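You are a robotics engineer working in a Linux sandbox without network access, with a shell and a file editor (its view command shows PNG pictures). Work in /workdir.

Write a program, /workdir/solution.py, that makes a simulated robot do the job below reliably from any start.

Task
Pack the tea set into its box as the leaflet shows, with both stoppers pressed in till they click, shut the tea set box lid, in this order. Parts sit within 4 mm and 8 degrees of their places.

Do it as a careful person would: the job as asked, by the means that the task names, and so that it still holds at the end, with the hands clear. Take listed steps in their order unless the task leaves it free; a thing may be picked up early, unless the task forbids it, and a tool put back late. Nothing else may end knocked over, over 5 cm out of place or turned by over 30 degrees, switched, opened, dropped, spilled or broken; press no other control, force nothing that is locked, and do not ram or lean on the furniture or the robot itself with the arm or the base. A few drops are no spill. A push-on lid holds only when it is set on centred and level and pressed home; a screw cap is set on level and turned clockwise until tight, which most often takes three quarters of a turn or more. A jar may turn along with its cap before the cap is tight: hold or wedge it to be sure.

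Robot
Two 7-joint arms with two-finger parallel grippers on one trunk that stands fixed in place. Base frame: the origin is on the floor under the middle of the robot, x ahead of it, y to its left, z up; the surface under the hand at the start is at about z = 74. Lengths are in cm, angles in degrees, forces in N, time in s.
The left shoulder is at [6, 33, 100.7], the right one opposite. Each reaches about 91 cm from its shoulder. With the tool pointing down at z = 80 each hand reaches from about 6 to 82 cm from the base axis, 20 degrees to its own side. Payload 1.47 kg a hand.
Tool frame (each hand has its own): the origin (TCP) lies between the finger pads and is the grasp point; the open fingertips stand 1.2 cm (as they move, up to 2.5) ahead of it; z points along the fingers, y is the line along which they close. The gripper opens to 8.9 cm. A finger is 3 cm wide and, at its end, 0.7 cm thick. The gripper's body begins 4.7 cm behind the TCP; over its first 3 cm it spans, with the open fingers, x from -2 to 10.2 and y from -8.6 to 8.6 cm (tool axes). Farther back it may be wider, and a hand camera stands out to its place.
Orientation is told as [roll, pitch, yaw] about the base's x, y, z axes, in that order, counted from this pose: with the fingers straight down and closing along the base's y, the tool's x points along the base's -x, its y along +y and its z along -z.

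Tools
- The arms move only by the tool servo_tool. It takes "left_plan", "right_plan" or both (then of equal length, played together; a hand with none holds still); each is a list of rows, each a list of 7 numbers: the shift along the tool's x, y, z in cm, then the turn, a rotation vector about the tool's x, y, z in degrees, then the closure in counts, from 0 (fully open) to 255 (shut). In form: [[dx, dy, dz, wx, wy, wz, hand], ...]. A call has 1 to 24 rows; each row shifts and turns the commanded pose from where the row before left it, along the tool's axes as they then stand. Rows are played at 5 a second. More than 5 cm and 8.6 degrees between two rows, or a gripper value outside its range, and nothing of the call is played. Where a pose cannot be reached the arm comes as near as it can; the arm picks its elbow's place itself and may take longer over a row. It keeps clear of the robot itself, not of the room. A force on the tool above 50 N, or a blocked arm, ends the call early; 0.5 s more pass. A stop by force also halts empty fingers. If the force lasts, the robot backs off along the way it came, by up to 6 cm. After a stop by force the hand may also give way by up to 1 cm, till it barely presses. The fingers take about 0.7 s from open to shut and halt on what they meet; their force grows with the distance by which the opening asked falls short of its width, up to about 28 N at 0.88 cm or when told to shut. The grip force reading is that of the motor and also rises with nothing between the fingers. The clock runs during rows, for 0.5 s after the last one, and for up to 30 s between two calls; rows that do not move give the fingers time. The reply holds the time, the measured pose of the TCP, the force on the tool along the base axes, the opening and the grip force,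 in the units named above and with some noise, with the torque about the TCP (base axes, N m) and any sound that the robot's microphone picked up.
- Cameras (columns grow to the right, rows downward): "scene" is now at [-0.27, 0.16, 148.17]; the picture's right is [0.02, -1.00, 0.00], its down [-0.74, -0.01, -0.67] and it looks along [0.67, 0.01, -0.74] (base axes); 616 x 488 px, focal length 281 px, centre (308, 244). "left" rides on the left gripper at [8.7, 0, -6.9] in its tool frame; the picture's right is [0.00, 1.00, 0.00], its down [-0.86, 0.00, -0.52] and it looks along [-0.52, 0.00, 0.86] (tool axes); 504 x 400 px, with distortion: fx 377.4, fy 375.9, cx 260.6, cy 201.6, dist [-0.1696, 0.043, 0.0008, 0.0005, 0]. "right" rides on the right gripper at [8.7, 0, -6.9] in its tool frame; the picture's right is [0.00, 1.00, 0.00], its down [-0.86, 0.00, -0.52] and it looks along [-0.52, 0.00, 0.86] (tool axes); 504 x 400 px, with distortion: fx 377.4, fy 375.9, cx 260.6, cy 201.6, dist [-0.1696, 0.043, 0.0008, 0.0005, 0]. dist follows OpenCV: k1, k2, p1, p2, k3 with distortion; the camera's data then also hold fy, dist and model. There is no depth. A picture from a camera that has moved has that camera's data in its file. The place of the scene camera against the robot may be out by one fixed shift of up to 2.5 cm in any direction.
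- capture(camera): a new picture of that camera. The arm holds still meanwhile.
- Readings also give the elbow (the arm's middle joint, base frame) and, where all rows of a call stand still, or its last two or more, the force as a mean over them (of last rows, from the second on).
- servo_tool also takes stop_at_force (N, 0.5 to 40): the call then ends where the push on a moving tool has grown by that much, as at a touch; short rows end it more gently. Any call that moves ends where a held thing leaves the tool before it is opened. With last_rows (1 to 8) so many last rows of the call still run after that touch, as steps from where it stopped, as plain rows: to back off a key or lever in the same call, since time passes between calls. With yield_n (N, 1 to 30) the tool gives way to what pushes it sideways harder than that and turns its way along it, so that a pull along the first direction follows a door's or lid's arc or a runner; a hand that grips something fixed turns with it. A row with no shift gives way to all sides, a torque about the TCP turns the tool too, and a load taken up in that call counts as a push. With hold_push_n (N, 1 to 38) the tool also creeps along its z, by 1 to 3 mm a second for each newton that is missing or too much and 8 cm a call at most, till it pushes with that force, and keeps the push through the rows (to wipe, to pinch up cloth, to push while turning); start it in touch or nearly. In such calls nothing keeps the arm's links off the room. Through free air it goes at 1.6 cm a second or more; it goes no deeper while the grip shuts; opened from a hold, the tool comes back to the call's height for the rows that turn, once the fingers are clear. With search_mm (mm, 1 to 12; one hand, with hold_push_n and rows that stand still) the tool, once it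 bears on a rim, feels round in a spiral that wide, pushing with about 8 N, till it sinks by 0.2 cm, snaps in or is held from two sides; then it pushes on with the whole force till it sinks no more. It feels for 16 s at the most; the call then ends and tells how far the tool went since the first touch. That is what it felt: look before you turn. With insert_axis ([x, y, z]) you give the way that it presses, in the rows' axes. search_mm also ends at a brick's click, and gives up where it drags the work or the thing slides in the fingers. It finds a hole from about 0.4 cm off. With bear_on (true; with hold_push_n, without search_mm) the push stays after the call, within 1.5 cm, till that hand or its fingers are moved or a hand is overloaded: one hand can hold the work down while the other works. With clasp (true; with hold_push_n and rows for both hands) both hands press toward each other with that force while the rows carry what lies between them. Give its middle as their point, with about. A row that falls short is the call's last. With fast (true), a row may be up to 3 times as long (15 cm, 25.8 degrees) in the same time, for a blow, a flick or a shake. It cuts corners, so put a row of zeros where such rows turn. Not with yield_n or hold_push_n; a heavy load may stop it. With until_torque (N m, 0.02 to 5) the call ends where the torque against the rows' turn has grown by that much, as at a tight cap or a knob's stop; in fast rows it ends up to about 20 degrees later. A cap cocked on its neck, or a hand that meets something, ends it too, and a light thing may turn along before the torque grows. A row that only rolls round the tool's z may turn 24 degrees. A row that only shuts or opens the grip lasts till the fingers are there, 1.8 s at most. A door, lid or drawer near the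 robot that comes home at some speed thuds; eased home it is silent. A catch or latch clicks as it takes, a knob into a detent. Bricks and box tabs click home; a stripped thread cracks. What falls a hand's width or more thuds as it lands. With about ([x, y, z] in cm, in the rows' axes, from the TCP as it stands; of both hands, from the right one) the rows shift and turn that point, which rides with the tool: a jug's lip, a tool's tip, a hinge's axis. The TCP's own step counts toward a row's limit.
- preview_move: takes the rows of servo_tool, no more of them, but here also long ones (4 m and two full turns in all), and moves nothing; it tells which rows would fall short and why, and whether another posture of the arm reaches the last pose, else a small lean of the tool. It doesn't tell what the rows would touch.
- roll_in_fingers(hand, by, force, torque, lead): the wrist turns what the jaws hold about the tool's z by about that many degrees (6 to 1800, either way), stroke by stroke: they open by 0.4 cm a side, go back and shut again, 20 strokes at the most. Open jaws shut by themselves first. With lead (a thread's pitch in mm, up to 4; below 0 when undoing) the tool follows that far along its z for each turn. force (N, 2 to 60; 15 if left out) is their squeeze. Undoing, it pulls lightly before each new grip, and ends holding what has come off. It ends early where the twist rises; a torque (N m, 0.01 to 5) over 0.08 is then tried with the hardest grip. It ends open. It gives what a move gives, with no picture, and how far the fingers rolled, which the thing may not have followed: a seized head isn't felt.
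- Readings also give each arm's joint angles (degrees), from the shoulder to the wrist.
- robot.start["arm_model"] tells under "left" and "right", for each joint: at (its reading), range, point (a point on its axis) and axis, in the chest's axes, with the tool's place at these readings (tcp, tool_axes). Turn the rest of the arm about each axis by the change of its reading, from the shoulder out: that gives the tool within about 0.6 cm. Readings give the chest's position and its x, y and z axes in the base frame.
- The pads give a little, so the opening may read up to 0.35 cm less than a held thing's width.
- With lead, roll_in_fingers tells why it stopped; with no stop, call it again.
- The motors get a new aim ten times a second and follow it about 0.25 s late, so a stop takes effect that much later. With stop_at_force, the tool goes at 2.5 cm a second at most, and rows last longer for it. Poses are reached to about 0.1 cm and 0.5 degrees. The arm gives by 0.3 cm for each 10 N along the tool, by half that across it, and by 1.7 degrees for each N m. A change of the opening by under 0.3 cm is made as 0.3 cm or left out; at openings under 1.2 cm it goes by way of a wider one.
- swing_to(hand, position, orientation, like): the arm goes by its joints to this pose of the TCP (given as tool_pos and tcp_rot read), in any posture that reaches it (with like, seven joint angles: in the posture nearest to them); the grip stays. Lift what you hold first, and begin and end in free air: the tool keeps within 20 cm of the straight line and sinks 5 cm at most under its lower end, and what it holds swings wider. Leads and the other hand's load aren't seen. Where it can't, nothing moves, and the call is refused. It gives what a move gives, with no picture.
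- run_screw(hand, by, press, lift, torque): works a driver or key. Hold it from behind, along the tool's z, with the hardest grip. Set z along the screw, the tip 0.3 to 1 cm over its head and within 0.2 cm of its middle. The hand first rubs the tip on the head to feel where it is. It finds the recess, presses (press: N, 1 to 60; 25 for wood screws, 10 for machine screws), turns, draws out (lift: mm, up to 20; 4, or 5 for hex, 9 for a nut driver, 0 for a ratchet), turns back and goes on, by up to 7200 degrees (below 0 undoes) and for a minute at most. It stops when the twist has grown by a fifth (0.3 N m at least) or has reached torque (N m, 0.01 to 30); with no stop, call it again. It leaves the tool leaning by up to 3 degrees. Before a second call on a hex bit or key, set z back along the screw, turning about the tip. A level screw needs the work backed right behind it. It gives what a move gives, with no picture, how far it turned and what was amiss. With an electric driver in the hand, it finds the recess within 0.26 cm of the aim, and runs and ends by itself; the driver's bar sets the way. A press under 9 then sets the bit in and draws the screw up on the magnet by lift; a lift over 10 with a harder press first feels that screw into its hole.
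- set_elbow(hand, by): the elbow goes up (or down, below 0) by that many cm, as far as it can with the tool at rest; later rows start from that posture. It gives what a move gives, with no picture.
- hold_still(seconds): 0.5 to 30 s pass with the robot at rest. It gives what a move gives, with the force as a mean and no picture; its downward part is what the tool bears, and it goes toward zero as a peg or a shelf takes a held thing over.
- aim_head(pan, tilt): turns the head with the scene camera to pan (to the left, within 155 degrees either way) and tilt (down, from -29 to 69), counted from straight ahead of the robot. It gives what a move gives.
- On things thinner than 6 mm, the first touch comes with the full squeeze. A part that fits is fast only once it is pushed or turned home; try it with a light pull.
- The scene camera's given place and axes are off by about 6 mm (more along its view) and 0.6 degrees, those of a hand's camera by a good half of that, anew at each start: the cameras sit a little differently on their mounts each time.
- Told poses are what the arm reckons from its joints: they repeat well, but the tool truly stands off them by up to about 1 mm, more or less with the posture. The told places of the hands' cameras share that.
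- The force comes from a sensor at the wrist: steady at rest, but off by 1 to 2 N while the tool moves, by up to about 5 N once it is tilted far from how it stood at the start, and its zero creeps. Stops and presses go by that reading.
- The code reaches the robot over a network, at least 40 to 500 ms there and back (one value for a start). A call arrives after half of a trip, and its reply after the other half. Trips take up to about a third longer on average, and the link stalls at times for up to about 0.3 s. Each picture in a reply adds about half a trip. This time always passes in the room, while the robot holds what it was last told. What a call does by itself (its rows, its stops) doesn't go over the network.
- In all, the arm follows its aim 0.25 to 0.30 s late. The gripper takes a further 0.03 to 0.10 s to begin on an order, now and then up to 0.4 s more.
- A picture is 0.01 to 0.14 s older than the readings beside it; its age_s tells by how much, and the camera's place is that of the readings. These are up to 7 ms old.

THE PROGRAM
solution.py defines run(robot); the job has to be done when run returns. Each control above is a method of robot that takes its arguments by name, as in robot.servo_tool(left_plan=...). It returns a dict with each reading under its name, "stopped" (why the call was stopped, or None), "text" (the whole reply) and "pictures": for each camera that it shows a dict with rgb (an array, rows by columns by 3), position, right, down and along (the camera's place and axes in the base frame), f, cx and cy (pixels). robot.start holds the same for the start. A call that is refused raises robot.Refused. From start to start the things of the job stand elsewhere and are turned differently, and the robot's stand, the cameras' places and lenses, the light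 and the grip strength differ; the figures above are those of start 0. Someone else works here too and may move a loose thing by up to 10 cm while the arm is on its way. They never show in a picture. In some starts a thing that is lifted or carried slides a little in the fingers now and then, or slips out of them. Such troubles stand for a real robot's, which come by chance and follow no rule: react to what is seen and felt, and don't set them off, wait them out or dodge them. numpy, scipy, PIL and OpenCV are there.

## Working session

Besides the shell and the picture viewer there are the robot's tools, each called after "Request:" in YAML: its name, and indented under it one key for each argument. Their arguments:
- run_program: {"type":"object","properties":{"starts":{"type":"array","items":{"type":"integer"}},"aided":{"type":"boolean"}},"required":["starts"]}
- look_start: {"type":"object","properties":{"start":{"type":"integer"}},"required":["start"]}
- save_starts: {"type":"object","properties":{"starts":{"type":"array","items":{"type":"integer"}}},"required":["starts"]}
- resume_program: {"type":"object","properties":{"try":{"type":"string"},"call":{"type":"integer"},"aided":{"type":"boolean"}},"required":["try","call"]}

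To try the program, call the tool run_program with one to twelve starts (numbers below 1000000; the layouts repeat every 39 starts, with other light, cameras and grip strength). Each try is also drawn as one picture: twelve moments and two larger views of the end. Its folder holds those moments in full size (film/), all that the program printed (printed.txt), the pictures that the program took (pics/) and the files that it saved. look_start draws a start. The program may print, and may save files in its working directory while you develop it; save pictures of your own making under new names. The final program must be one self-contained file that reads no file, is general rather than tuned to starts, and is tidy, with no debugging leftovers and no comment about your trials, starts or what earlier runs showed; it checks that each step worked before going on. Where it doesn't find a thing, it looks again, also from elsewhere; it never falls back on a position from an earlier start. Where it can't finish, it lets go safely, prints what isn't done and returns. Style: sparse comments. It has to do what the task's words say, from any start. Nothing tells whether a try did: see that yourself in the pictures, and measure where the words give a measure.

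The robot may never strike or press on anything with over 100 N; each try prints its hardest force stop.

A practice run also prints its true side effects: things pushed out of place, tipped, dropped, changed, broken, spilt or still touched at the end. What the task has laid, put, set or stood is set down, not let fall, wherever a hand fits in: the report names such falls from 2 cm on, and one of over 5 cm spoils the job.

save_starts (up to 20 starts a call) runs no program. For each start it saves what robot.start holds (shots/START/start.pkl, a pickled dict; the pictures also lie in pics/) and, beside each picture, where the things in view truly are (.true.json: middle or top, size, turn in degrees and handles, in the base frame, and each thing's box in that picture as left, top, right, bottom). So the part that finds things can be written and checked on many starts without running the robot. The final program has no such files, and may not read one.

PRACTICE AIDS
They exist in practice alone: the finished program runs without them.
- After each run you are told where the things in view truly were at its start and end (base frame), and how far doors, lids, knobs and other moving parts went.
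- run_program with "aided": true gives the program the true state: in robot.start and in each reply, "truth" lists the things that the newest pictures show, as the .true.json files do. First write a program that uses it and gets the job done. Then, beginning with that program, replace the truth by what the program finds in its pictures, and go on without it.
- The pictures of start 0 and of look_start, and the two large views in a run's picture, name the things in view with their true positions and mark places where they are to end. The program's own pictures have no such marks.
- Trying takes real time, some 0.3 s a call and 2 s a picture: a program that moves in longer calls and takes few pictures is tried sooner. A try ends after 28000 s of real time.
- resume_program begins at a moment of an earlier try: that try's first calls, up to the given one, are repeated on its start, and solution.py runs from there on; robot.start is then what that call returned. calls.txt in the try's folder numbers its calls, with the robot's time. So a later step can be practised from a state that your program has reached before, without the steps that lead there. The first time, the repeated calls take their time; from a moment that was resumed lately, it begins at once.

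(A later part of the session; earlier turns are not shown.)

```bash
cd /workdir; cat src/g_job.py
```

```text
# ---------------------------------------------------------------- the job

class Packer:
    def __init__(self, robot):
        self.robot, self.world = robot, World()
        self.arms = [Arm(robot, side) for side in SIDES]
        self.planner = Planner(self.world, self.arms)
        self.head_error, self.origins = np.zeros(3), {}

    def free_arms(self):
        return [arm for arm in self.arms if arm not in self.planner.holds]

    # Moving and looking

    def go(self, arm, goal, opening=None):
        opening = opening or arm.opening
        arm.grip(min(opening, arm.opening))
        for posture in self.planner.route(arm, goal):
            stopped = arm.swing(posture)
            if stopped or norm(arm.pose[:3, 3] - posture[1][:3, 3]) > 1.5:
                raise Mishap(f'the {arm.side} hand did not arrive: {stopped}')
        arm.grip(opening)

    def park(self, arm):
        if norm(arm.state[:3] - arm.home[:3]) > 3:
            self.go(arm, arm.home)

    def travel(self, arm, goal, opening=None):
        for other in self.free_arms():
            if other is not arm:
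                self.park(other)
        self.go(arm, goal, opening)

    def look(self, arm):
        view = arm.look()
        view.solids = self.world.solids()
        for holder, balls in self.planner.holds.items():
            if holder is not arm:
                view.cover_balls(balls[:, :3], balls[:, 3] - 1.5)
        return view

    def viewpoints(self, arm, targets, distance):
        """Free states, at random, from which the hand's camera looks at the targets."""
        random = self.planner.random
        states = np.c_[np.zeros((len(targets), 3)), random.uniform(-180, 180, len(targets)),
                       random.choice([0, 15, 31, 31, 45, 60, 75], len(targets))]
        camera = tool_frame(states) @ CAMERA
        states = arm.chain.unwound(shifted(states, targets - distance * camera[:, :3, 2] - camera[:, :3, 3]))
        states = states[(states[:, 2] > TABLE + 11) & (np.abs(states[:, 3] - arm.chain.azimuth(states)) < 150)]
        return states[self.planner.room(arm, states, OPEN, least=3) > 3] if len(states) else states

    def imagine(self, arm, state):
        return arm.wide_view.but(pose=tool_frame(state) @ CAMERA, solids=self.world.solids())

    def look_from_head(self):
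        picture = self.robot.capture(camera='scene')['pictures']['scene']
        scene = View(picture, np.median(View(picture).tone[..., :2], (0, 1)))
        scene.pose = frame(self.head_error) @ scene.told
        return scene

    def spot_box(self):
        """Find the open box with the head's camera, which is turned if it has to be."""
        for aim in (None, (0, 45), (25, 45), (-25, 45), (0, 30)):
            if aim:
                self.robot.aim_head(pan=aim[0], tilt=aim[1])
            scene = self.look_from_head()
            box, match = find_box(scene)
            if match > 0.75:
                return scene, box
        raise Mishap('the open box was not found')

    def prepare(self):
        for arm in self.arms[::-1]:
            arm.swing(arm.posture_at(arm.home))
            arm.wide_view = arm.look()
        scene, box = self.spot_box()
        self.world.box = box
        self.world.furnish(scene)
        views = []
        for arm in self.arms:
            views += self.calibrate(arm)
            self.head_error = self.world.box[:3, 3] - box[:3, 3]
            scene.pose = frame(self.head_error) @ scene.told
            self.world.furnish(scene)
        for view in views:
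            view.solids = self.world.solids()
            self.world.note(view)

    def calibrate(self, arm):
        """Look at the box from several sides, to find both it and how the camera sits on the hand."""
        world, views, boxes, headings = self.world, [], [], []
        for distance in (36, 21, 33, 21, 30, 36):
            targets = apply(world.box, self.planner.random.uniform((-9, -8, FOAM), (9, 3, FOAM), (400, 3)))
            edges = apply(world.box, BOX_EDGES[::8, 0])

            def merit(state):
                new = min((abs(wrap(state[3] - other)) for other in headings), default=0)
                return np.sqrt(self.imagine(arm, state).shows(edges).mean()) * (60 + new) - 0.3 * abs(state[4] - 20)

            state = max(self.viewpoints(arm, targets, distance), key=merit, default=None)
            if state is None:
                continue
            self.travel(arm, state, OPEN)
            view = self.look(arm)
            box, agree = find_pockets(view, world.box, 1.2 if views else 4.5)
            if agree > 0.4:
                world.box = box
                views.append(view)
                boxes.append(box)
                headings.append(state[3])
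            if len(views) == 4:
                break
        if len(views) < 2:
            raise Mishap(f'the {arm.side} camera could not make out the box')
        arm.eye, world.box = fit_mount(views, boxes)
        around = apply(world.box, outline(rectangle(-23, 23, -16, 11, 0), 1, True)[:, 0])
        tints = np.vstack([view.sample(view.project(around[view.shows(around)]))[:, :2] for view in views])
        arm.balance = np.nanmedian(tints, 0)
        for view in views:
            view.tone[..., :2] -= arm.balance
        return views

    def survey(self, enough, passes=1):
        """Look over the table till enough() holds or nothing is left to see."""
        world = self.world
        for _ in range(20):
            doubtful = [part.at for part in world.loose() if not part.sure and world.missing()[part.kind]]
            wanted = np.vstack([world.cells[(world.seen < passes) & world.on_table(world.cells, 2)][::3], *doubtful * 60])
            if enough() or not len(wanted):
                break
            options = []
            for arm in self.free_arms():
                targets = self.planner.random.choice(wanted, 450)
                for state in self.viewpoints(arm, targets, 35 if passes == 1 else 27)[:90]:
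                    effort = 150 + norm((state - arm.state) * [1, 1, 1, 0.2, 0.4]) + 0.7 * abs(state[4] - 31)
                    gain = world.in_view(self.imagine(arm, state), wanted).sum()
                    options.append((gain / effort, arm, state))
            merit, arm, state = max(options, key=lambda option: option[0], default=(0, None, None))
            if merit == 0:
                break
            self.travel(arm, state, OPEN)
            world.note(self.look(arm))
        return enough()

    def refit_box(self, view, load=None):
        covered = view.covered.copy()
        for part in self.world.parts + [load] * bool(load):
            view.paint(apply(part.pose, part.kind.hull), covered, grow=3)
        box, agree = fit(view.but(covered=covered), lambda T: foam_edges(view, T), self.world.box,
                         (0.3, 0.3, 0.05, 0, 0, 0.3), (0.5, 0.25, 0.12), brighter_outside=True)
        if agree > 0.5:
            self.world.set_box(box)
        return agree > 0.5

    # Taking and putting

    def reach_for(self, part, target, arms, kind):
        """Bring a hand over the part and look at it from there. Gives the way to move it."""
        for looks in range(4):
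            way = self.planner.way(part, target(), arms, kind)
            if way is None:
                raise Mishap(f'no grip for the {part.kind.name}')
            hover = shifted(way.take, UP * HOVER)
            near = norm((way.arm.state - hover) * [1, 1, 1, 0.06, 0.06]) < 1.5
            if not (near and looks):
                self.travel(way.arm, hover, way.kind.gape)
            if near and looks:
                return way
            self.inspect(self.look(way.arm), part)
        raise Mishap(f'the {part.kind.name} does not stay put')

    def inspect(self, view, part):
        kind = part.kind
        if not self.world.on_table(part.at):
            part.pose, agree = fit_part(view, kind, part.pose, (0.5, 0.5, 0.3, 6, 6, 5 * bool(kind.period)),
                                        (0.5, 0.25, 0.12), marks=True)
            return
        sightings = judge(view, [(other, part.pose) for other in KINDS if other.colour == kind.colour])
        if sightings:
            part.weight = 0
            self.world.update(part, view, sightings)
        if not any(one.kind is kind and one.score > 0.35 for one in sightings):
            self.world.forget(part, 14)
            self.world.note(view)
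        if part.kind is not kind or part not in self.world.parts:
            raise Mishap(f'the {kind.name} is not where it was seen')

    def take(self, part, way):
        arm, kind, world = way.arm, way.kind, self.world
        arm.align(shifted(way.take, UP * 3))
        if arm.line(way.take, 0.5, stop_at_force=6) and arm.state[2] > way.take[2] + 0.3:
            self.give_way(arm, way.take, f'the fingers met something at the {kind.name}')
        arm.grip(max(kind.width - 1.0, 0))
        width = float(arm.read('opening'))
        if not kind.width - 0.6 < width < kind.width + (0.5 if kind is part.kind else 4):
            if width < arm.opening + 0.2:
                world.mirages.append((part.kind, part.at))
            world.forget(part, 14)
            arm.grip(kind.gape)
            self.give_way(arm, way.take, f'the fingers missed the {kind.name}')
        tool = arm.pose
        across = (part.at - tool[:3, 3]) @ tool[:3, 1] * tool[:3, 1]
        turn = wrap(arm.state[3] - yaw_of(part.pose), 180) if kind is SCOOP else 0
        arm.load = Part(kind, inverse(tool) @ frame(-across) @ part.pose @ frame(turn=turn))
        world.parts.remove(part)
        self.origins[arm] = part, way
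        if stopped := arm.line(shifted(way.take, UP * HOVER), 1.0):
            raise Mishap(f'lifting the {kind.name} was stopped: {stopped}')

    def give_way(self, arm, state, reason):
        self.planner.setbacks.append((arm, state))
        arm.line(shifted(arm.state, UP * (state[2] + HOVER - arm.state[2])))
        raise Mishap(reason)

    def sight_load(self, arm):
        """Measure how the held part sits in the fingers. Gives the picture and the part's pose."""
        view, tool, load = self.look(arm), arm.pose, arm.load
        width = float(arm.read('opening'))
        if not arm.holds_load():
            raise Mishap(f'the {load.kind.name} slipped out of the fingers')
        tip = tip_ahead(width)
        fingers = [cuboid(tool, (-1.55, 1.55), y, (tip - 5, tip + 0.05))
                   for y in ((width / 2, width / 2 + 1.3), (-width / 2 - 1.3, -width / 2))]
        close = view.but(covered=0 * view.covered, solids=fingers)
        pose, agree = fit_part(close, load.kind, tool @ load.pose, (0.4, 0.1, 0.4, 1, 4, 3 * bool(load.kind.period)),
                               (0.8, 0.4, 0.2, 0.1), marks=True, axes=frame(turn=arm.state[3]))
        if agree > 0.4:
            load.pose = inverse(tool) @ pose
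        return view, Part(load.kind, tool @ load.pose)

    def aim(self, arm, target, heading):
        """The state at which the held part stands upright at the target."""
        held, period = arm.load.pose, arm.load.kind.period
        state = np.array([0, 0, 0, heading, np.degrees(np.arctan2(held[0, 2], -held[2, 2]))])
        if period:
            state[3] += wrap(yaw_of(target) - yaw_of(tool_frame(state) @ held), period)
        return shifted(state, target[:3, 3] - (tool_frame(state) @ held)[:3, 3])

    def put(self, way, seat):
        arm, world, kind = way.arm, self.world, way.kind
        arm.sounds = ''
        for attempt in range(3):
            view, held = self.sight_load(arm)
            self.refit_box(view, held)
            target = world.seat_pose(seat)
            if seat.host:
                host = next(part for part in world.parts if part.kind is seat.host)
                target[:2, 3] = apply(host.pose, seat.at)[:2]
            goal = self.aim(arm, target, way.put[3])
            lowest = max(goal[2] + 0.05, way.put[2] + way.short - (0.1 if way.short else 1))
            goal[2] = lowest
            entry = (1.0 if seat.host else FOAM - seat.at[2]) + 0.4 - way.short
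            if stopped := arm.align(shifted(goal, UP * entry)):
                raise Mishap(f'lowering the {kind.name} was stopped: {stopped}')
            arm.line(goal, 0.25, stop_at_force=5)
            if arm.state[2] < goal[2] + 0.45:
                break
            arm.line(shifted(goal, UP * HOVER), 1.0)
        else:
            self.give_way(arm, goal, f'the {kind.name} does not go into its place')
        if kind in STOPPERS and 'snap' not in arm.sounds:
            arm.line(shifted(goal, -UP * 0.9), 0.15, stop_at_force=17)
        clicked = 'snap' in arm.sounds
        part = Part(kind, target, seat=seat)
        self.release(arm, part)
        return part, clicked

    def release(self, arm, part):
        arm.grip(arm.load.kind.gape)
        arm.load = None
        self.world.parts.append(part)
        arm.line(shifted(arm.state, UP * HOVER), 1.0)

    def sits_well(self, view, part):
        kind = part.kind
        self.refit_box(view)
        part.pose, agree = fit_part(view, kind, part.pose, (0.4, 0.4, 0.15, 2, 2, 4 * bool(kind.period)),
                                    (0.5, 0.25, 0.12), marks=True)
        off = inverse(self.world.seat_pose(part.seat)) @ part.pose
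        return agree > 0.4 and norm(off[:3, 3]) < 0.4 and lean_of(off) < 6 and abs(yaw_of(off)) < 6

    def carry(self, way):
        try:
            self.go(way.arm, shifted(way.put, UP * HOVER))
        except Mishap:
            if way.arm.holds_load():
                self.planner.setbacks.append((way.arm, way.put))
            raise

    def pack(self, part, seat):
        way = self.reach_for(part, lambda: self.world.seat_pose(seat), self.free_arms(), part.kind)
        self.take(part, way)
        self.carry(way)
        part, clicked = self.put(way, seat)
        if not self.sits_well(self.look(way.arm), part) or (part.kind in STOPPERS and not clicked):
            print('doubt', part.kind.name, clicked)

    def stage(self, part, seat):
        """Move the part to a place on the table from which it can be packed."""
        staging = self.planner.staging(part, self.free_arms(), seat)
        if staging is None:
            return False
        target, kind = staging
        way = self.reach_for(part, lambda: target, self.free_arms(), kind)
        self.take(part, way)
        self.carry(way)
        self.set_down(way.arm, part, way.put)
        return True

    def set_down(self, arm, part, goal):
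        arm.line(shifted(goal, UP * 1.5), 1.0)
        arm.line(goal, 0.25, stop_at_force=3)
        pose = arm.pose @ arm.load.pose
        part.pose = frame([*pose[:2, 3], TABLE], yaw_of(pose) if part.kind.period else 0)
        part.weight = part.turn_weight = 0
        part.trust = 1.0
        self.release(arm, part)
        self.world.note(self.look(arm))

    # The lid

    def check_lid(self):
        for arm in self.arms:
            self.park(arm)
        self.world.angle, self.world.lid_in_doubt = find_lid(self.look_from_head(), self.world.box), False

    def take_lid(self, move):
        arm, world = move.arm, self.world
        self.travel(arm, backed_off(move.state(world.box, world.angle), HOVER), TAB_GAPE)
        self.refit_box(self.look(arm))
        state = move.state(world.box, world.angle)
        arm.align(backed_off(state, 2.5))
        if not arm.line(state, 0.5, stop_at_force=4):
            arm.grip(TAB_WIDTH - 0.4)
        if abs(arm.read('opening') - TAB_WIDTH) > 0.2:
            self.lose_lid(arm, 'the fingers missed the tab of the lid')

    def swing_lid(self, move):
        world, arm, end = self.world, move.arm, move.angles[-1]
        angles = np.linspace(world.angle, np.clip(end, 4, LID_OPEN - 2), 2 + int(abs(end - world.angle) / 4))[1:]
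        stopped = arm.follow(tool_frame([move.state(world.box, angle) for angle in angles]))
        world.angle = end
        if stopped or abs(arm.read('opening') - TAB_WIDTH) > 0.2:
            self.lose_lid(arm, f'the lid got away from the hand: {stopped}')
        self.planner.holds = {arm: arm.balls(arm.posture)}
        if end == 0:
            arm.follow(tool_frame([move.state(world.box, angle) for angle in np.linspace(3.6, -1.6, 22)]), stop_at_force=3)
            if arm.state[2] > move.state(world.box, 2.8)[2]:
                self.lose_lid(arm, 'something keeps the lid from shutting')

    def lose_lid(self, arm, reason):
        self.world.lid_in_doubt = True
        self.let_lid_go(arm)
        raise Mishap(reason)

    def let_lid_go(self, arm):
        arm.grip(TAB_GAPE)
        self.planner.holds = {}
        arm.line(backed_off(arm.state, HOVER), 1.0)

    def lead_lid(self, moves):
        """Play the moves; the hand keeps hold where the lid would not stand by itself."""
        for move in moves:
            if move.arm not in self.planner.holds:
                self.take_lid(move)
            self.swing_lid(move)
            if move.angles[-1] in (0, LID_POISED, LID_OPEN):
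                self.let_lid_go(move.arm)

    @contextmanager
    def lid_lowered(self, moves):
        self.lead_lid(moves)
        try:
            yield
        finally:
            for arm in self.free_arms():
                self.recover(arm)
                self.park(arm)
            self.lead_lid([move.reversed() for move in moves[::-1]])

    def seat_for(self, part):
        return next((seat for seat in SEATS if seat.kind is part.kind and not self.world.filling(seat)), None)

    def clear_behind_lid(self, wanted):
        """Lower the lid and fetch what stands behind it."""
        planner, world = self.planner, self.world
        blocked = [part for part in world.loose() if part is wanted
                   or (part.sure and self.seat_for(part) and planner.taking_cost(part, self.arms) == np.inf)]
        options = []
        for moves, angle, holds in planner.lowerings():
            with planner.supposing(angle, holds):
                costs = {part: planner.taking_cost(part, self.free_arms()) for part in blocked}
                if costs[wanted] < np.inf and planner.staging(wanted, self.free_arms(), self.seat_for(wanted)):
                    effort = sum(min(cost, 5) for cost in costs.values()) + sum(move.cost + 2 for move in moves)
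                    options.append((effort + 4 * (not holds), moves, costs))
        if options:
            _, moves, costs = min(options, key=lambda option: option[0])
            with self.lid_lowered(moves):
                for part in sorted(blocked, key=costs.get):
                    if part in world.parts:
                        self.stage(part, self.seat_for(part))
        return bool(options)

    def bring_lid_to(self, angle):
        if self.world.lid_in_doubt:
            self.check_lid()
        if abs(self.world.angle - angle) > 6:
            moves = self.planner.lid_moves(self.arms, angle)
            if not moves:
                raise Mishap('no grip on the lid')
            self.lead_lid(moves)
            self.check_lid()

    # The whole

    def find(self, kind):
        """Loose parts of this kind; looks for them if none is known."""
        world = self.world

        def known():
            return any(part.sure for part in world.loose(kind))

        if not self.survey(known):
            lowest = {tuple(holds): moves for moves, _, holds in list(self.planner.lowerings())[::-1] if holds}
            for moves in sorted(lowest.values(), key=len):
                if not known():
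                    with self.lid_lowered(moves):
                        self.survey(known)
        if not self.survey(known, 2):
            world.seen[:] = 0
            self.survey(known)
        return [part for part in world.loose(kind) if part.sure] or world.loose(kind)

    def fill(self, seat):
        parts = self.find(seat.kind)
        if not parts:
            raise Mishap(f'no {seat.kind.name} was found')
        ways = {part: way for part in parts if (way := self.planner.way(part, self.world.seat_pose(seat), self.arms))}
        if ways:
            self.pack(min(ways, key=lambda part: ways[part].cost), seat)
        elif not any(self.stage(part, seat) or self.clear_behind_lid(part) for part in parts):
            raise Mishap(f'the {seat.kind.name} cannot be reached')

    def recover(self, arm):
        """Empty the hand: set its part back where it was taken, or look for one that has slipped out."""
        if arm.load is None:
            return
        part, way = self.origins[arm]
        if arm.holds_load():
            with suppress(Mishap):
                self.go(arm, shifted(way.take, UP * HOVER))
                return self.set_down(arm, part, way.take)
        if arm.holds_load():
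            arm.line(shifted(arm.state, UP * (way.take[2] - arm.state[2])), 0.5, stop_at_force=3)
            return self.release(arm, replace(part, pose=arm.pose @ arm.load.pose))
        lost, arm.load = replace(part, pose=arm.pose @ arm.load.pose), None
        arm.line(shifted(arm.state, UP * 5))
        self.seek(lost)

    def seek(self, lost):
        world = self.world
        world.forget(lost, 20)
        for k in range(4):
            options = [(arm, state) for arm in self.free_arms() for state in self.viewpoints(arm, np.tile([*lost.at[:2], TABLE + 2], (200, 1)), 30 - 4 * k) if state[4] < 35]
            if options:
                arm, state = options[len(options) * k // 4]
                self.travel(arm, state, OPEN)
                world.note(self.look(arm))

    def attempt(self, step, *arguments):
        try:
            step(*arguments)
        except (Mishap, self.robot.Refused) as mishap:
            print(f'{mishap}; trying again')
            for arm in self.arms:
                with suppress(Mishap, self.robot.Refused):
                    self.recover(arm)

    def work(self):
        world, tries = self.world, Counter()
        self.prepare()
        self.attempt(self.survey, lambda: not world.missing())
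        while True:
            packed = [part.kind for part in world.parts if part.seat]
            todo = [seat for seat in SEATS if not world.filling(seat) and tries[seat] < 5 and seat.host in [None] + packed]
            if not todo:
                break
            tries[todo[0]] += 1
            self.attempt(self.bring_lid_to, LID_OPEN)
            self.attempt(self.fill, todo[0])
        for _ in range(3):
            self.attempt(self.bring_lid_to, 0)
        for arm in self.arms:
            self.park(arm)


def run(robot):
    Packer(robot).work()
```

```bash
cd /workdir; cat dev/trace.py dev/build.sh dev/ed.py dev/pics.py dev/replay.py; ls runs | tail -20; ls runs/024_start33
```

```text
# ---- development tracing
import pickle, traceback, sys, time
_LOG, _PICS, _TXT = [], [], []
np.set_printoptions(precision=2, suppress=True, linewidth=200)
def _say(*a): _TXT.append(' '.join(str(x) for x in a))
def _elbow(h, out):
    a = copy.copy(next(a for a in _P.arms if a.side == h)); a.reading = out
    return np.round(out[h + '_elbow'] - a.chain.forward(a.chain.solve(a.state[None])[0])[2][0, 3]).astype(int)
class _Robot:
    def __init__(s, r): s.r, s.start, s.Refused, s.n, s.clock, s.truth = r, r.start, r.Refused, 0, 0, []
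    def __getattr__(s, name):
        def call(**k):
            out = getattr(s.r, name)(**k); s.n += 1; s.clock = out.get('clock', s.clock)
            who = [f.name for f in traceback.extract_stack()[:-1] if f.name not in ('w', '<module>', 'run', 'work', 'play', 'follow', '_run0') and 'solution' in f.filename][-4:]
            if len(_PICS) >= _LIMIT['pics']: raise _Abort
            if name == 'capture':
                p = dict(out['pictures'][k['camera']]); p['rgb'] = cv2.imencode('.png', p['rgb'])[1]
                arm = next((a for a in _P.arms if a.side == k['camera']), None); s.truth = out.get('truth', [])
                _PICS.append(dict(n=s.n, who=who, pic=p, side=k['camera'], truth=s.truth, tool=arm and arm.pose, opening=arm and float(arm.read('opening')), eye=arm and arm.eye.copy(), balance=arm and arm.balance.copy(),
                                  box=_P.world.box.copy(), angle=_P.world.angle, load=arm and arm.load and (arm.load.kind.name, arm.load.pose.copy()), parts=[(q.kind.name, q.pose.copy(), q.seat and SEATS.index(q.seat)) for q in _P.world.parts]))
                _say(s.n, 'PIC', len(_PICS) - 1, k['camera'], '>'.join(who))
            else:
                h = k.get('hand') or ('left' if 'left_plan' in k else 'right')
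                heard = [l for l in out['text'].splitlines() if l.startswith('heard')]
                _say(s.n, '%.0f' % s.clock, h[0], '>'.join(who), len(k.get(h + '_plan', [])), np.array(out[h + '_tool_pos']), np.array(out[h + '_tcp_rot']), 'F', np.array(out[h + '_wrist_force']), 'o', out[h + '_opening'], out[h + '_grip_force'], 'J', np.round(out[h + '_joint angles']).astype(int), 'M', np.array(out[h + '_moment']), *heard, (out['stopped'] or '')[:90])
            return out
        return call
def _wrap(name):
    f = globals()[name]
    def w(view, *a, **k):
        r = f(view, *a, **k)
        caller = sys._getframe(1).f_code.co_name
        if caller not in ('settle', 'fit_part', 'judge', 'find_pockets'):
            T0 = a[1] if name != 'find_pockets' else a[0]; B = k.get('axes'); B = T0 if B is None else B
            _say('   ', caller, getattr(a[0], 'name', 'box'), 'agree %.2f' % r[1], 'd', B[:3, :3].T @ (r[0] - T0)[:3, 3], 'rot', B[:3, :3].T @ Rotation.from_matrix(r[0][:3, :3] @ T0[:3, :3].T).as_rotvec(degrees=True))
        return r
    globals()[name] = w
for _n in ('fit', 'fit_part', 'find_pockets'): _wrap(_n)
_judge = judge
def judge(view, guesses):
    o = _judge(view, guesses)
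    if sys._getframe(1).f_code.co_name == 'inspect': _say('    judge', [(v.kind.name, round(float(v.score), 2), round(float(v.shown), 2), (v.pose - guesses[0][1])[:2, 3].round(2).tolist()) for v in o])
    return o
_print = print
class _Abort(BaseException): pass
_LIMIT = dict(pics=130, prints=8)
_NP = [0]
def print(*a):
    _say('!!', *a); _print('[%d]' % _P.robot.n, *a); _NP[0] += 1
    if _NP[0] >= _LIMIT['prints']: raise _Abort
def _true(part):
    tr = _P.robot.truth; box = [t for t in tr if t['name'] == 'tea set box']; key = part.kind.name.split()[-1]
    ts = [t for t in tr if t['name'].endswith(key)]
    if not ts: return None
    t = min(ts, key=lambda t: norm(np.array(t['centre']) - apply(part.pose, (0, 0, part.kind.height / 2))))
    B = _P.world.box if part.seat else frame()
    ref = _P.world.seat_pose(part.seat) if part.seat else part.pose
    return 'true', (np.array(t['centre']) - apply(ref, (0, 0, part.kind.height / 2))) @ ref[:3, :3], 'yaw', round(wrap(t['yaw'] - yaw_of(ref), part.kind.period or 1e-9)), 'tilt', t.get('tilt'), 'box', box and (np.array(box[0]['centre'][:2]) - _P.world.box[:2, 3])
def _meth(cls, name, show):
    f = getattr(cls, name)
    def w(self, *a, **k):
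        r = f(self, *a, **k); _say('  ##', name, show(self, a, r)); return r
    setattr(cls, name, w)
_meth(Packer, 'calibrate', lambda s, a, r: (a[0].eye, a[0].balance, s.world.box[:3, 3], round(yaw_of(s.world.box), 2)))
_meth(World, 'note', lambda s, a, r: 'missing ' + ','.join(k.name for k in s.missing().elements()) + ' | extra ' + ','.join(k.name for k in (Counter(p.kind for p in s.parts) - Counter(q.kind for q in SEATS)).elements()))
_meth(Packer, 'reach_for', lambda s, a, r: (a[0].kind.name, a[0].at, round(yaw_of(a[0].pose)), r.arm.side, r.take, r.put, r.short, _true(a[0])))
_meth(Packer, 'check_lid', lambda s, a, r: s.world.angle)
_meth(Packer, 'seek', lambda s, a, r: (a[0].kind.name, a[0].at, [(t['name'], t['centre'], t.get('tilt')) for t in s.robot.truth if t.get('tilt', 0) > 3 or norm(np.array(t['centre'][:2]) - a[0].at[:2]) < 6]))
_meth(Packer, 'sits_well', lambda s, a, r: (a[1].kind.name, bool(r), twist(inverse(s.world.seat_pose(a[1].seat)) @ a[1].pose), _true(a[1])))
_Packer = Packer
def Packer(robot):
    global _P
    _P = _Packer(robot); return _P
_run0 = run
def run(robot):
    t0 = time.process_time()
    try: _run0(_Robot(robot))
    except _Abort: _print('aborted')
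    except Exception: _print(traceback.format_exc()[-350:]); _say(traceback.format_exc())
    finally:
        open('trace.txt', 'w').write('\n'.join(_TXT)); pickle.dump(_PICS, open('pics.pkl', 'wb'))
        np.savez_compressed('map.npz', seen=_P.world.seen, bare=_P.world.bare, clutter=_P.world.clutter)
        _print('calls', _P.robot.n, 'pics', len(_PICS), 'cpu %.0f' % (time.process_time() - t0))
#!/bin/sh
cd /workdir; cat src/*.py > solution.py; [ "$1" = final ] || cat dev/trace.py >> solution.py; python3 -c "import ast;ast.parse(open('solution.py').read())"
def sub(f,a,b,n=1):
    f='/workdir/'+f; s=open(f).read(); assert s.count(a)>=1,(f,a); open(f,'w').write(s.replace(a,b,n))
def cut(f,a,b,new):
    f='/workdir/'+f; s=open(f).read(); i=s.index(a); j=s.index(b,i+1) if b else len(s); open(f,'w').write(s[:i]+new+s[j:])
A,B,C,D,E,F,G,T='src/a_models.py src/b_arm.py src/c_vision.py src/d_scene.py src/e_world.py src/f_plan.py src/g_job.py dev/trace.py'.split()
from load import *
import pickle,glob
def pics(run):
    P=pickle.load(open(glob.glob(f'/workdir/runs/{run}*/pics.pkl')[0],'rb'))
    for p in P: p['pic']['rgb']=cv2.imdecode(p['pic']['rgb'],1)
    return P
def mkview(p,eye=None):
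    v=View(p['pic'],p['balance'] if p['balance'] is not None else (0,0))
    if p['side']!='scene':
        v.mount(p['eye'] if eye is None else eye); b=finger_balls(p['opening']); v.cover_balls(apply(p['tool'],b[:,:3]),b[:,3]+0.4)
    return v
class Canvas:
    def __init__(s,p,k=2): s.k=k; s.im=cv2.resize(p['pic']['rgb'][...,::-1],None,fx=k,fy=k,interpolation=cv2.INTER_CUBIC)
    def dots(s,px,c,r=1):
        for x in np.reshape(px,(-1,2)):
            if np.isfinite(x).all() and abs(x).max()<3000: cv2.circle(s.im,tuple((((x+0.5)*s.k-0.5)*16).round().astype(int).tolist()),int(r*16),c,-1,cv2.LINE_AA,4)
    def out(s,t=''):
        im=np.ascontiguousarray(s.im[::-1,::-1]); cv2.putText(im,str(t),(5,20),0,0.6,(0,0,255),2); return im
def sheet(ims,cols,f='/workdir/dev/v.png'):
    ims=list(ims)
    while len(ims)%cols: ims.append(np.zeros_like(ims[0]))
    cv2.imwrite(f,np.vstack([np.hstack(ims[i:i+cols]) for i in range(0,len(ims),cols)]))
# rebuild the planner's state at a call of a run
from pics import *
import re,os
K={k.name:k for k in KINDS}
class Fake:
    def __init__(s,st): s.start=st
def state_at(run,call):
    d=glob.glob(f'/workdir/runs/{run}*')[0];s=int(d.split('start')[1]);P=pics(run);p=[q for q in P if q['n']<=call][-1]
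    pk=Packer(Fake(pickle.load(open(f'/workdir/shots/{s%39}/start.pkl','rb'))));w=pk.world
    sc=next(q for q in P if q['side']=='scene');w.box=P[min(11,len(P)-1)]['box'];scene=View(sc['pic'],np.median(View(sc['pic']).tone[...,:2],(0,1)))
    b=find_box(scene)[0];scene.pose=frame(w.box[:3,3]-b[:3,3])@scene.told;w.furnish(scene);w.box=p['box'];w.angle=p['angle']
    w.parts=[Part(K[k],T,seat=None if i is None else SEATS[i],trust=1) for k,T,i in p['parts']]
    m=np.load(d+'/map.npz');w.seen,w.bare,w.clutter=m['seen'],m['bare'],m['clutter']
    for l in open(d+'/trace.txt'):
        m=re.match(r'(\d+) \d+ ([lr]) \S+ \d+ \[(.*?)\] \[(.*?)\] F .* o (\S+) .* J \[(.*?)\]',l)
        if m and int(m[1])<=call:
            a=pk.arms[m[2]=='r'];f=lambda t:[float(x) for x in t.split()];r=dict(a.reading)
            r.update({a.side+'_tool_pos':f(m[3]),a.side+'_tcp_rot':f(m[4]),a.side+'_opening':float(m[5]),a.side+'_joint angles':f(m[6])});a.reading=r;a.opening=float(m[5]);a.aimed=a.pose
    return pk,P
019_start1
019_start2
020_start0
021_start0
021_start12
021_start2
021_start8
022_start2
022_start33
022_start8
023_start15
023_start3
023_start7
023_start8
024_start12
024_start2
024_start24
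024_start33
024_start5
024_start8
calls.txt
film
film.png
map.npz
pics
pics.pkl
printed.txt
solution.py
trace.txt
```

```bash
cd /workdir; awk '$1>=420 && $1<=442 || /^ /' runs/024_start12/trace.txt | awk '/^42[0-9] /{f=1} f' | head -40 | cut -c1-260; echo; grep -n "sits_well\|!!" runs/024_start33/trace.txt | grep -v PIC | grep "##\|!!" | cut -c1-250
```

```text
420 PIC 75 right fill>pack>look>look
    refit_box box agree 1.00 d [ 0.03 -0.    0.01] rot [0.   0.   0.04]
    sits_well cup agree 0.96 d [-0.14  0.01  0.13] rot [-0.05 -0.09  0.  ]
  ## sits_well ('cup', True, array([-0.14,  0.01,  0.13, -0.05, -0.09,  0.  ]), ('true', array([-0.11,  0.05, -0.01]), 'yaw', 0, 'tilt', 0, 'box', array([0.03, 0.15])))
421 814 r travel>park>go>swing 0 [ 27.95 -48.   112.01] [ -0.1  10.1 170. ] F [-0.1  0.7 -0.2] o 6.28 0.1 J [-37 -48  -1 132   4  86 -28] M [-0.08 -0.02 -0.01] 
422 816 l take_lid>travel>go>grip 1 [ 27.98  48.03 111.98] [   0.1   10.1 -169.8] F [-0.6 -0.2 -0.3] o 4.8 0.1 J [-37 -48  -1 132   4  86 -27] M [ 0.03 -0.11 -0.02] 
423 818 l take_lid>travel>go>swing 0 [ 35.16  45.19 116.17] [   0.1    7.2 -166.4] F [-0.7 -0.3 -0.3] o 4.8 0.0 J [-24 -34   0 117   1  90 -10] M [ 0.05 -0.12 -0.02] 
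424 820 l take_lid>travel>go>swing 0 [ 69.23  -6.11 104.33] [ -0.3  40.1 179.7] F [-1.1 -0.3 -0.4] o 4.8 0.0 J [ 37  32   0  75 -33  44  55] M [ 0.05 -0.18 -0.01] 
425 PIC 76 left lead_lid>take_lid>look>look
    refit_box box agree 0.57 d [-0.1   0.18 -0.01] rot [0.   0.   0.29]
426 822 l lead_lid>take_lid>align>line 3 [ 70.32  -5.93 103.12] [ -0.1  40.1 179.7] F [-1.1 -0.4 -0.7] o 4.8 0.0 J [ 36  34   0  74 -33  43  54] M [ 0.05 -0.2   0.  ] 
427 824 l bring_lid_to>lead_lid>take_lid>align 1 [ 70.33  -5.92 103.09] [ -0.2  40.1 179.7] F [-1.3 -0.3 -0.7] o 4.8 0.0 J [ 36  34   0  74 -33  43  54] M [ 0.04 -0.21  0.  ] 
428 825 l lead_lid>take_lid>align>line 2 [ 70.33  -5.92 103.09] [ -0.2  40.1 179.7] F [-1.2 -0.4 -0.6] o 4.8 0.1 J [ 36  34   0  74 -33  43  54] M [ 0.06 -0.2   0.01] 
429 826 l bring_lid_to>lead_lid>take_lid>align 1 [ 70.33  -5.92 103.09] [ -0.2  40.1 179.7] F [-1.2 -0.3 -0.7] o 4.8 0.0 J [ 36  34   0  74 -33  43  54] M [ 0.04 -0.2   0.  ] 
430 829 l bring_lid_to>lead_lid>take_lid>line 6 [ 71.99  -5.87 101.28] [   0.4   40.  -179.9] F [-1.3 -0.4  0.2] o 4.8 0.3 J [ 35  38   0  71 -33  42  54] M [ 0.06 -0.19  0.01] stopped in row 6 (left hand): the force on the tool changed by as much as was asked
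431 831 l take_lid>lose_lid>let_lid_go>line 6 [ 69.39  -5.84 104.34] [ -0.3  40.  179.7] F [-1.1 -0.3 -0.7] o 4.8 0.0 J [ 37  32   0  75 -33  44  54] M [ 0.05 -0.2   0.  ] 
432 833 l check_lid>park>go>swing 0 [ 55.64  31.25 109.59] [   0.2    3.2 -157.8] F [-0.9  0.  -0.2] o 4.8 0.1 J [ 9  1 -6 95 -1 81 25] M [ 0.01 -0.12 -0.01] 
433 836 l check_lid>park>go>swing 0 [ 28.07  47.98 112.  ] [   0.1    9.9 -170. ] F [-0.6  0.  -0.2] o 4.8 0.0 J [-37 -48  -1 132   4  86 -28] M [ 0.02 -0.09 -0.02] 
434 PIC 77 scene attempt>bring_lid_to>check_lid>look_from_head
  ## check_lid 108
435 840 l take_lid>travel>go>swing 0 [ 37.75  45.56 111.44] [   0.    10.5 -171.4] F [-0.8 -0.2 -0.4] o 4.8 0.1 J [-24 -34   0 126   3  78 -15] M [ 0.04 -0.14 -0.02] 
436 842 l take_lid>travel>go>swing 0 [ 69.32  -5.96 104.09] [ -0.2  39.9 179.8] F [-1.3  0.  -1.1] o 4.8 0.0 J [ 37  32   0  75 -33  44  55] M [ 0.   -0.23 -0.02] 
437 PIC 78 left lead_lid>take_lid>look>look
    refit_box box agree 0.86 d [ 0.    0.06 -0.01] rot [0.   0.   0.04]
438 844 l lead_lid>take_lid>align>line 3 [ 70.41  -5.86 103.1 ] [  0.   40.  179.9] F [-1.2 -0.1 -0.6] o 4.8 0.0 J [ 36  34   0  73 -33  43  54] M [ 0.02 -0.2  -0.02] 
439 847 l bring_lid_to>lead_lid>take_lid>line 6 [ 71.96  -5.9  101.27] [  0.  40. 180.] F [-1.5 -0.3  0.2] o 4.8 0.5 J [ 35  38   0  71 -33  42  54] M [ 0.02 -0.22  0.  ] stopped in row 6 (left hand): the force on the tool changed by as much as was asked; the 
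440 849 l take_lid>lose_lid>let_lid_go>line 6 [ 69.36  -5.87 104.25] [  0.   40.  179.9] F [-1.1 -0.3 -0.7] o 4.8 0.0 J [ 36  32   0  75 -33  44  55] M [ 0.04 -0.2  -0.01] 
441 851 l check_lid>park>go>swing 0 [ 55.59  31.32 109.57] [   0.     3.5 -157.9] F [-0.7  0.1 -0.4] o 4.8 0.1 J [ 9  1 -6 95 -1 80 25] M [-0.01 -0.1  -0.02] 
442 854 l check_lid>park>go>swing 0 [ 28.1   48.04 112.03] [   0.3   10.  -170. ] F [-0.6 -0.2 -0.3] o 4.8 0.1 J [-37 -47  -1 132   4  86 -28] M [ 0.04 -0.11 -0.02] 
  ## check_lid 108
    refit_box box agree 0.83 d [-0.02  0.02 -0.01] rot [ 0.    0.   -0.13]

122:  ## sits_well ('white caddy', True, array([ 0.04,  0.06,  0.08, -0.29,  0.71,  0.  ]), ('true', array([ 0.15, -0.07,  0.03]), 'yaw', 0, 'tilt', 0, 'box', array([-0.2 , -0.05])))
129:!! the black caddy is not where it was seen; trying again
164:!! the black caddy does not go into its place; trying again
215:!! the black caddy does not go into its place; trying again
251:  ## sits_well ('black caddy', True, array([-0.04,  0.02, -0.07,  0.48,  0.88,  0.  ]), ('true', array([0.16, 0.02, 0.06]), 'yaw', 0, 'tilt', 0, 'box', array([ 0.03, -0.12])))
278:  ## sits_well ('pitcher', True, array([ 0.04,  0.05,  0.18,  0.18, -0.77, -0.17]), ('true', array([-0.13, -0.06,  0.08]), 'yaw', 1, 'tilt', 0, 'box', array([-0.19,  0.07])))
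314:  ## sits_well ('pot', True, array([ 0.02, -0.21,  0.19, -1.09, -0.97, -1.32]), ('true', array([ 0.79, -0.14,  0.29]), 'yaw', -177, 'tilt', 6, 'box', array([-0.05, -0.19])))
344:  ## sits_well ('white stopper', True, array([ 0.06,  0.15,  0.13, -0.06, -0.89,  0.  ]), ('true', array([ -8.88, -23.67,  -4.91]), 'yaw', 0, 'tilt', 0, 'box', array([-0.18,  0.04])))
387:!! the black stopper does not go into its place; trying again
420:  ## sits_well ('black stopper', True, array([ 0.18,  0.06, -0.1 , -0.37, -1.48, -0.  ]), ('true', array([0.12, 0.04, 0.12]), 'yaw', 0, 'tilt', 0, 'box', array([ 0.07, -0.19])))
421:!! doubt black stopper False
518:  ## sits_well ('strainer', True, array([-0.  , -0.04,  0.08, -1.75, -0.62,  0.  ]), ('true', array([-0.04, -0.1 ,  0.04]), 'yaw', 0, 'tilt', 0, 'box', array([-0.19,  0.05])))
544:  ## sits_well ('pot lid', True, array([-0.24, -0.09,  0.01, -0.35,  1.38, -1.32]), ('true', array([-0.03, -0.11, -0.11]), 'yaw', 0, 'tilt', 5, 'box', array([-0.02, -0.12])))
571:  ## sits_well ('lid rest', True, array([-0.03, -0.04,  0.01, -0.05, -0.23,  0.  ]), ('true', array([-0.08, -0.1 ,  0.05]), 'yaw', 0, 'tilt', 0, 'box', array([-0.16,  0.05])))
596:  ## sits_well ('scoop', True, array([ 0.01, -0.05,  0.01,  0.02,  0.29, -0.23]), ('true', array([-0.07, -0.24, -0.05]), 'yaw', 0, 'tilt', 0, 'box', array([-0.18,  0.14])))
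619:  ## sits_well ('tea pet', True, array([-0.05,  0.01, -0.13,  1.11,  0.72, -0.08]), ('true', array([0.09, 0.06, 0.16]), 'yaw', 0, 'tilt', 0, 'box', array([ 0.03, -0.07])))
643:  ## sits_well ('cup', True, array([ 0.02,  0.04,  0.1 , -0.76, -0.53,  0.  ]), ('true', array([ 0.13, -0.06, -0.02]), 'yaw', 0, 'tilt', 0, 'box', array([ 0.02, -0.02])))
669:  ## sits_well ('cup', True, array([ 0.07, -0.04,  0.13, -0.01,  0.33,  0.  ]), ('true', array([ 0.11, -0.07, -0.02]), 'yaw', 0, 'tilt', 0, 'box', array([ 0.01, -0.02])))
696:  ## sits_well ('cup', True, array([ 0.05, -0.02,  0.14, -0.16,  0.25, -0.  ]), ('true', array([ 0.08, -0.08, -0.02]), 'yaw', 0, 'tilt', 0, 'box', array([-0.03,  0.  ])))
722:  ## sits_well ('cup', True, array([-0.16,  0.07,  0.13, -0.42, -0.87, -0.  ]), ('true', array([-0.2 , -0.09,  0.04]), 'yaw', 0, 'tilt', 0, 'box', array([-0.14,  0.16])))
749:  ## sits_well ('cup', True, array([-0.02,  0.04,  0.11,  0.13, -0.55, -0.  ]), ('true', array([-0.03, -0.08,  0.03]), 'yaw', 0, 'tilt', 0, 'box', array([-0.18,  0.18])))
770:  ## sits_well ('cup', True, array([-0.05,  0.02,  0.09,  0.26, -0.05, -0.  ]), ('true', array([ 0.01, -0.09,  0.01]), 'yaw', 0, 'tilt', 0, 'box', array([-0.24,  0.23])))
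781:!! the fingers missed the tab of the lid; trying again
793:!! the fingers missed the tab of the lid; trying again
808:!! the fingers missed the tab of the lid; trying again
```

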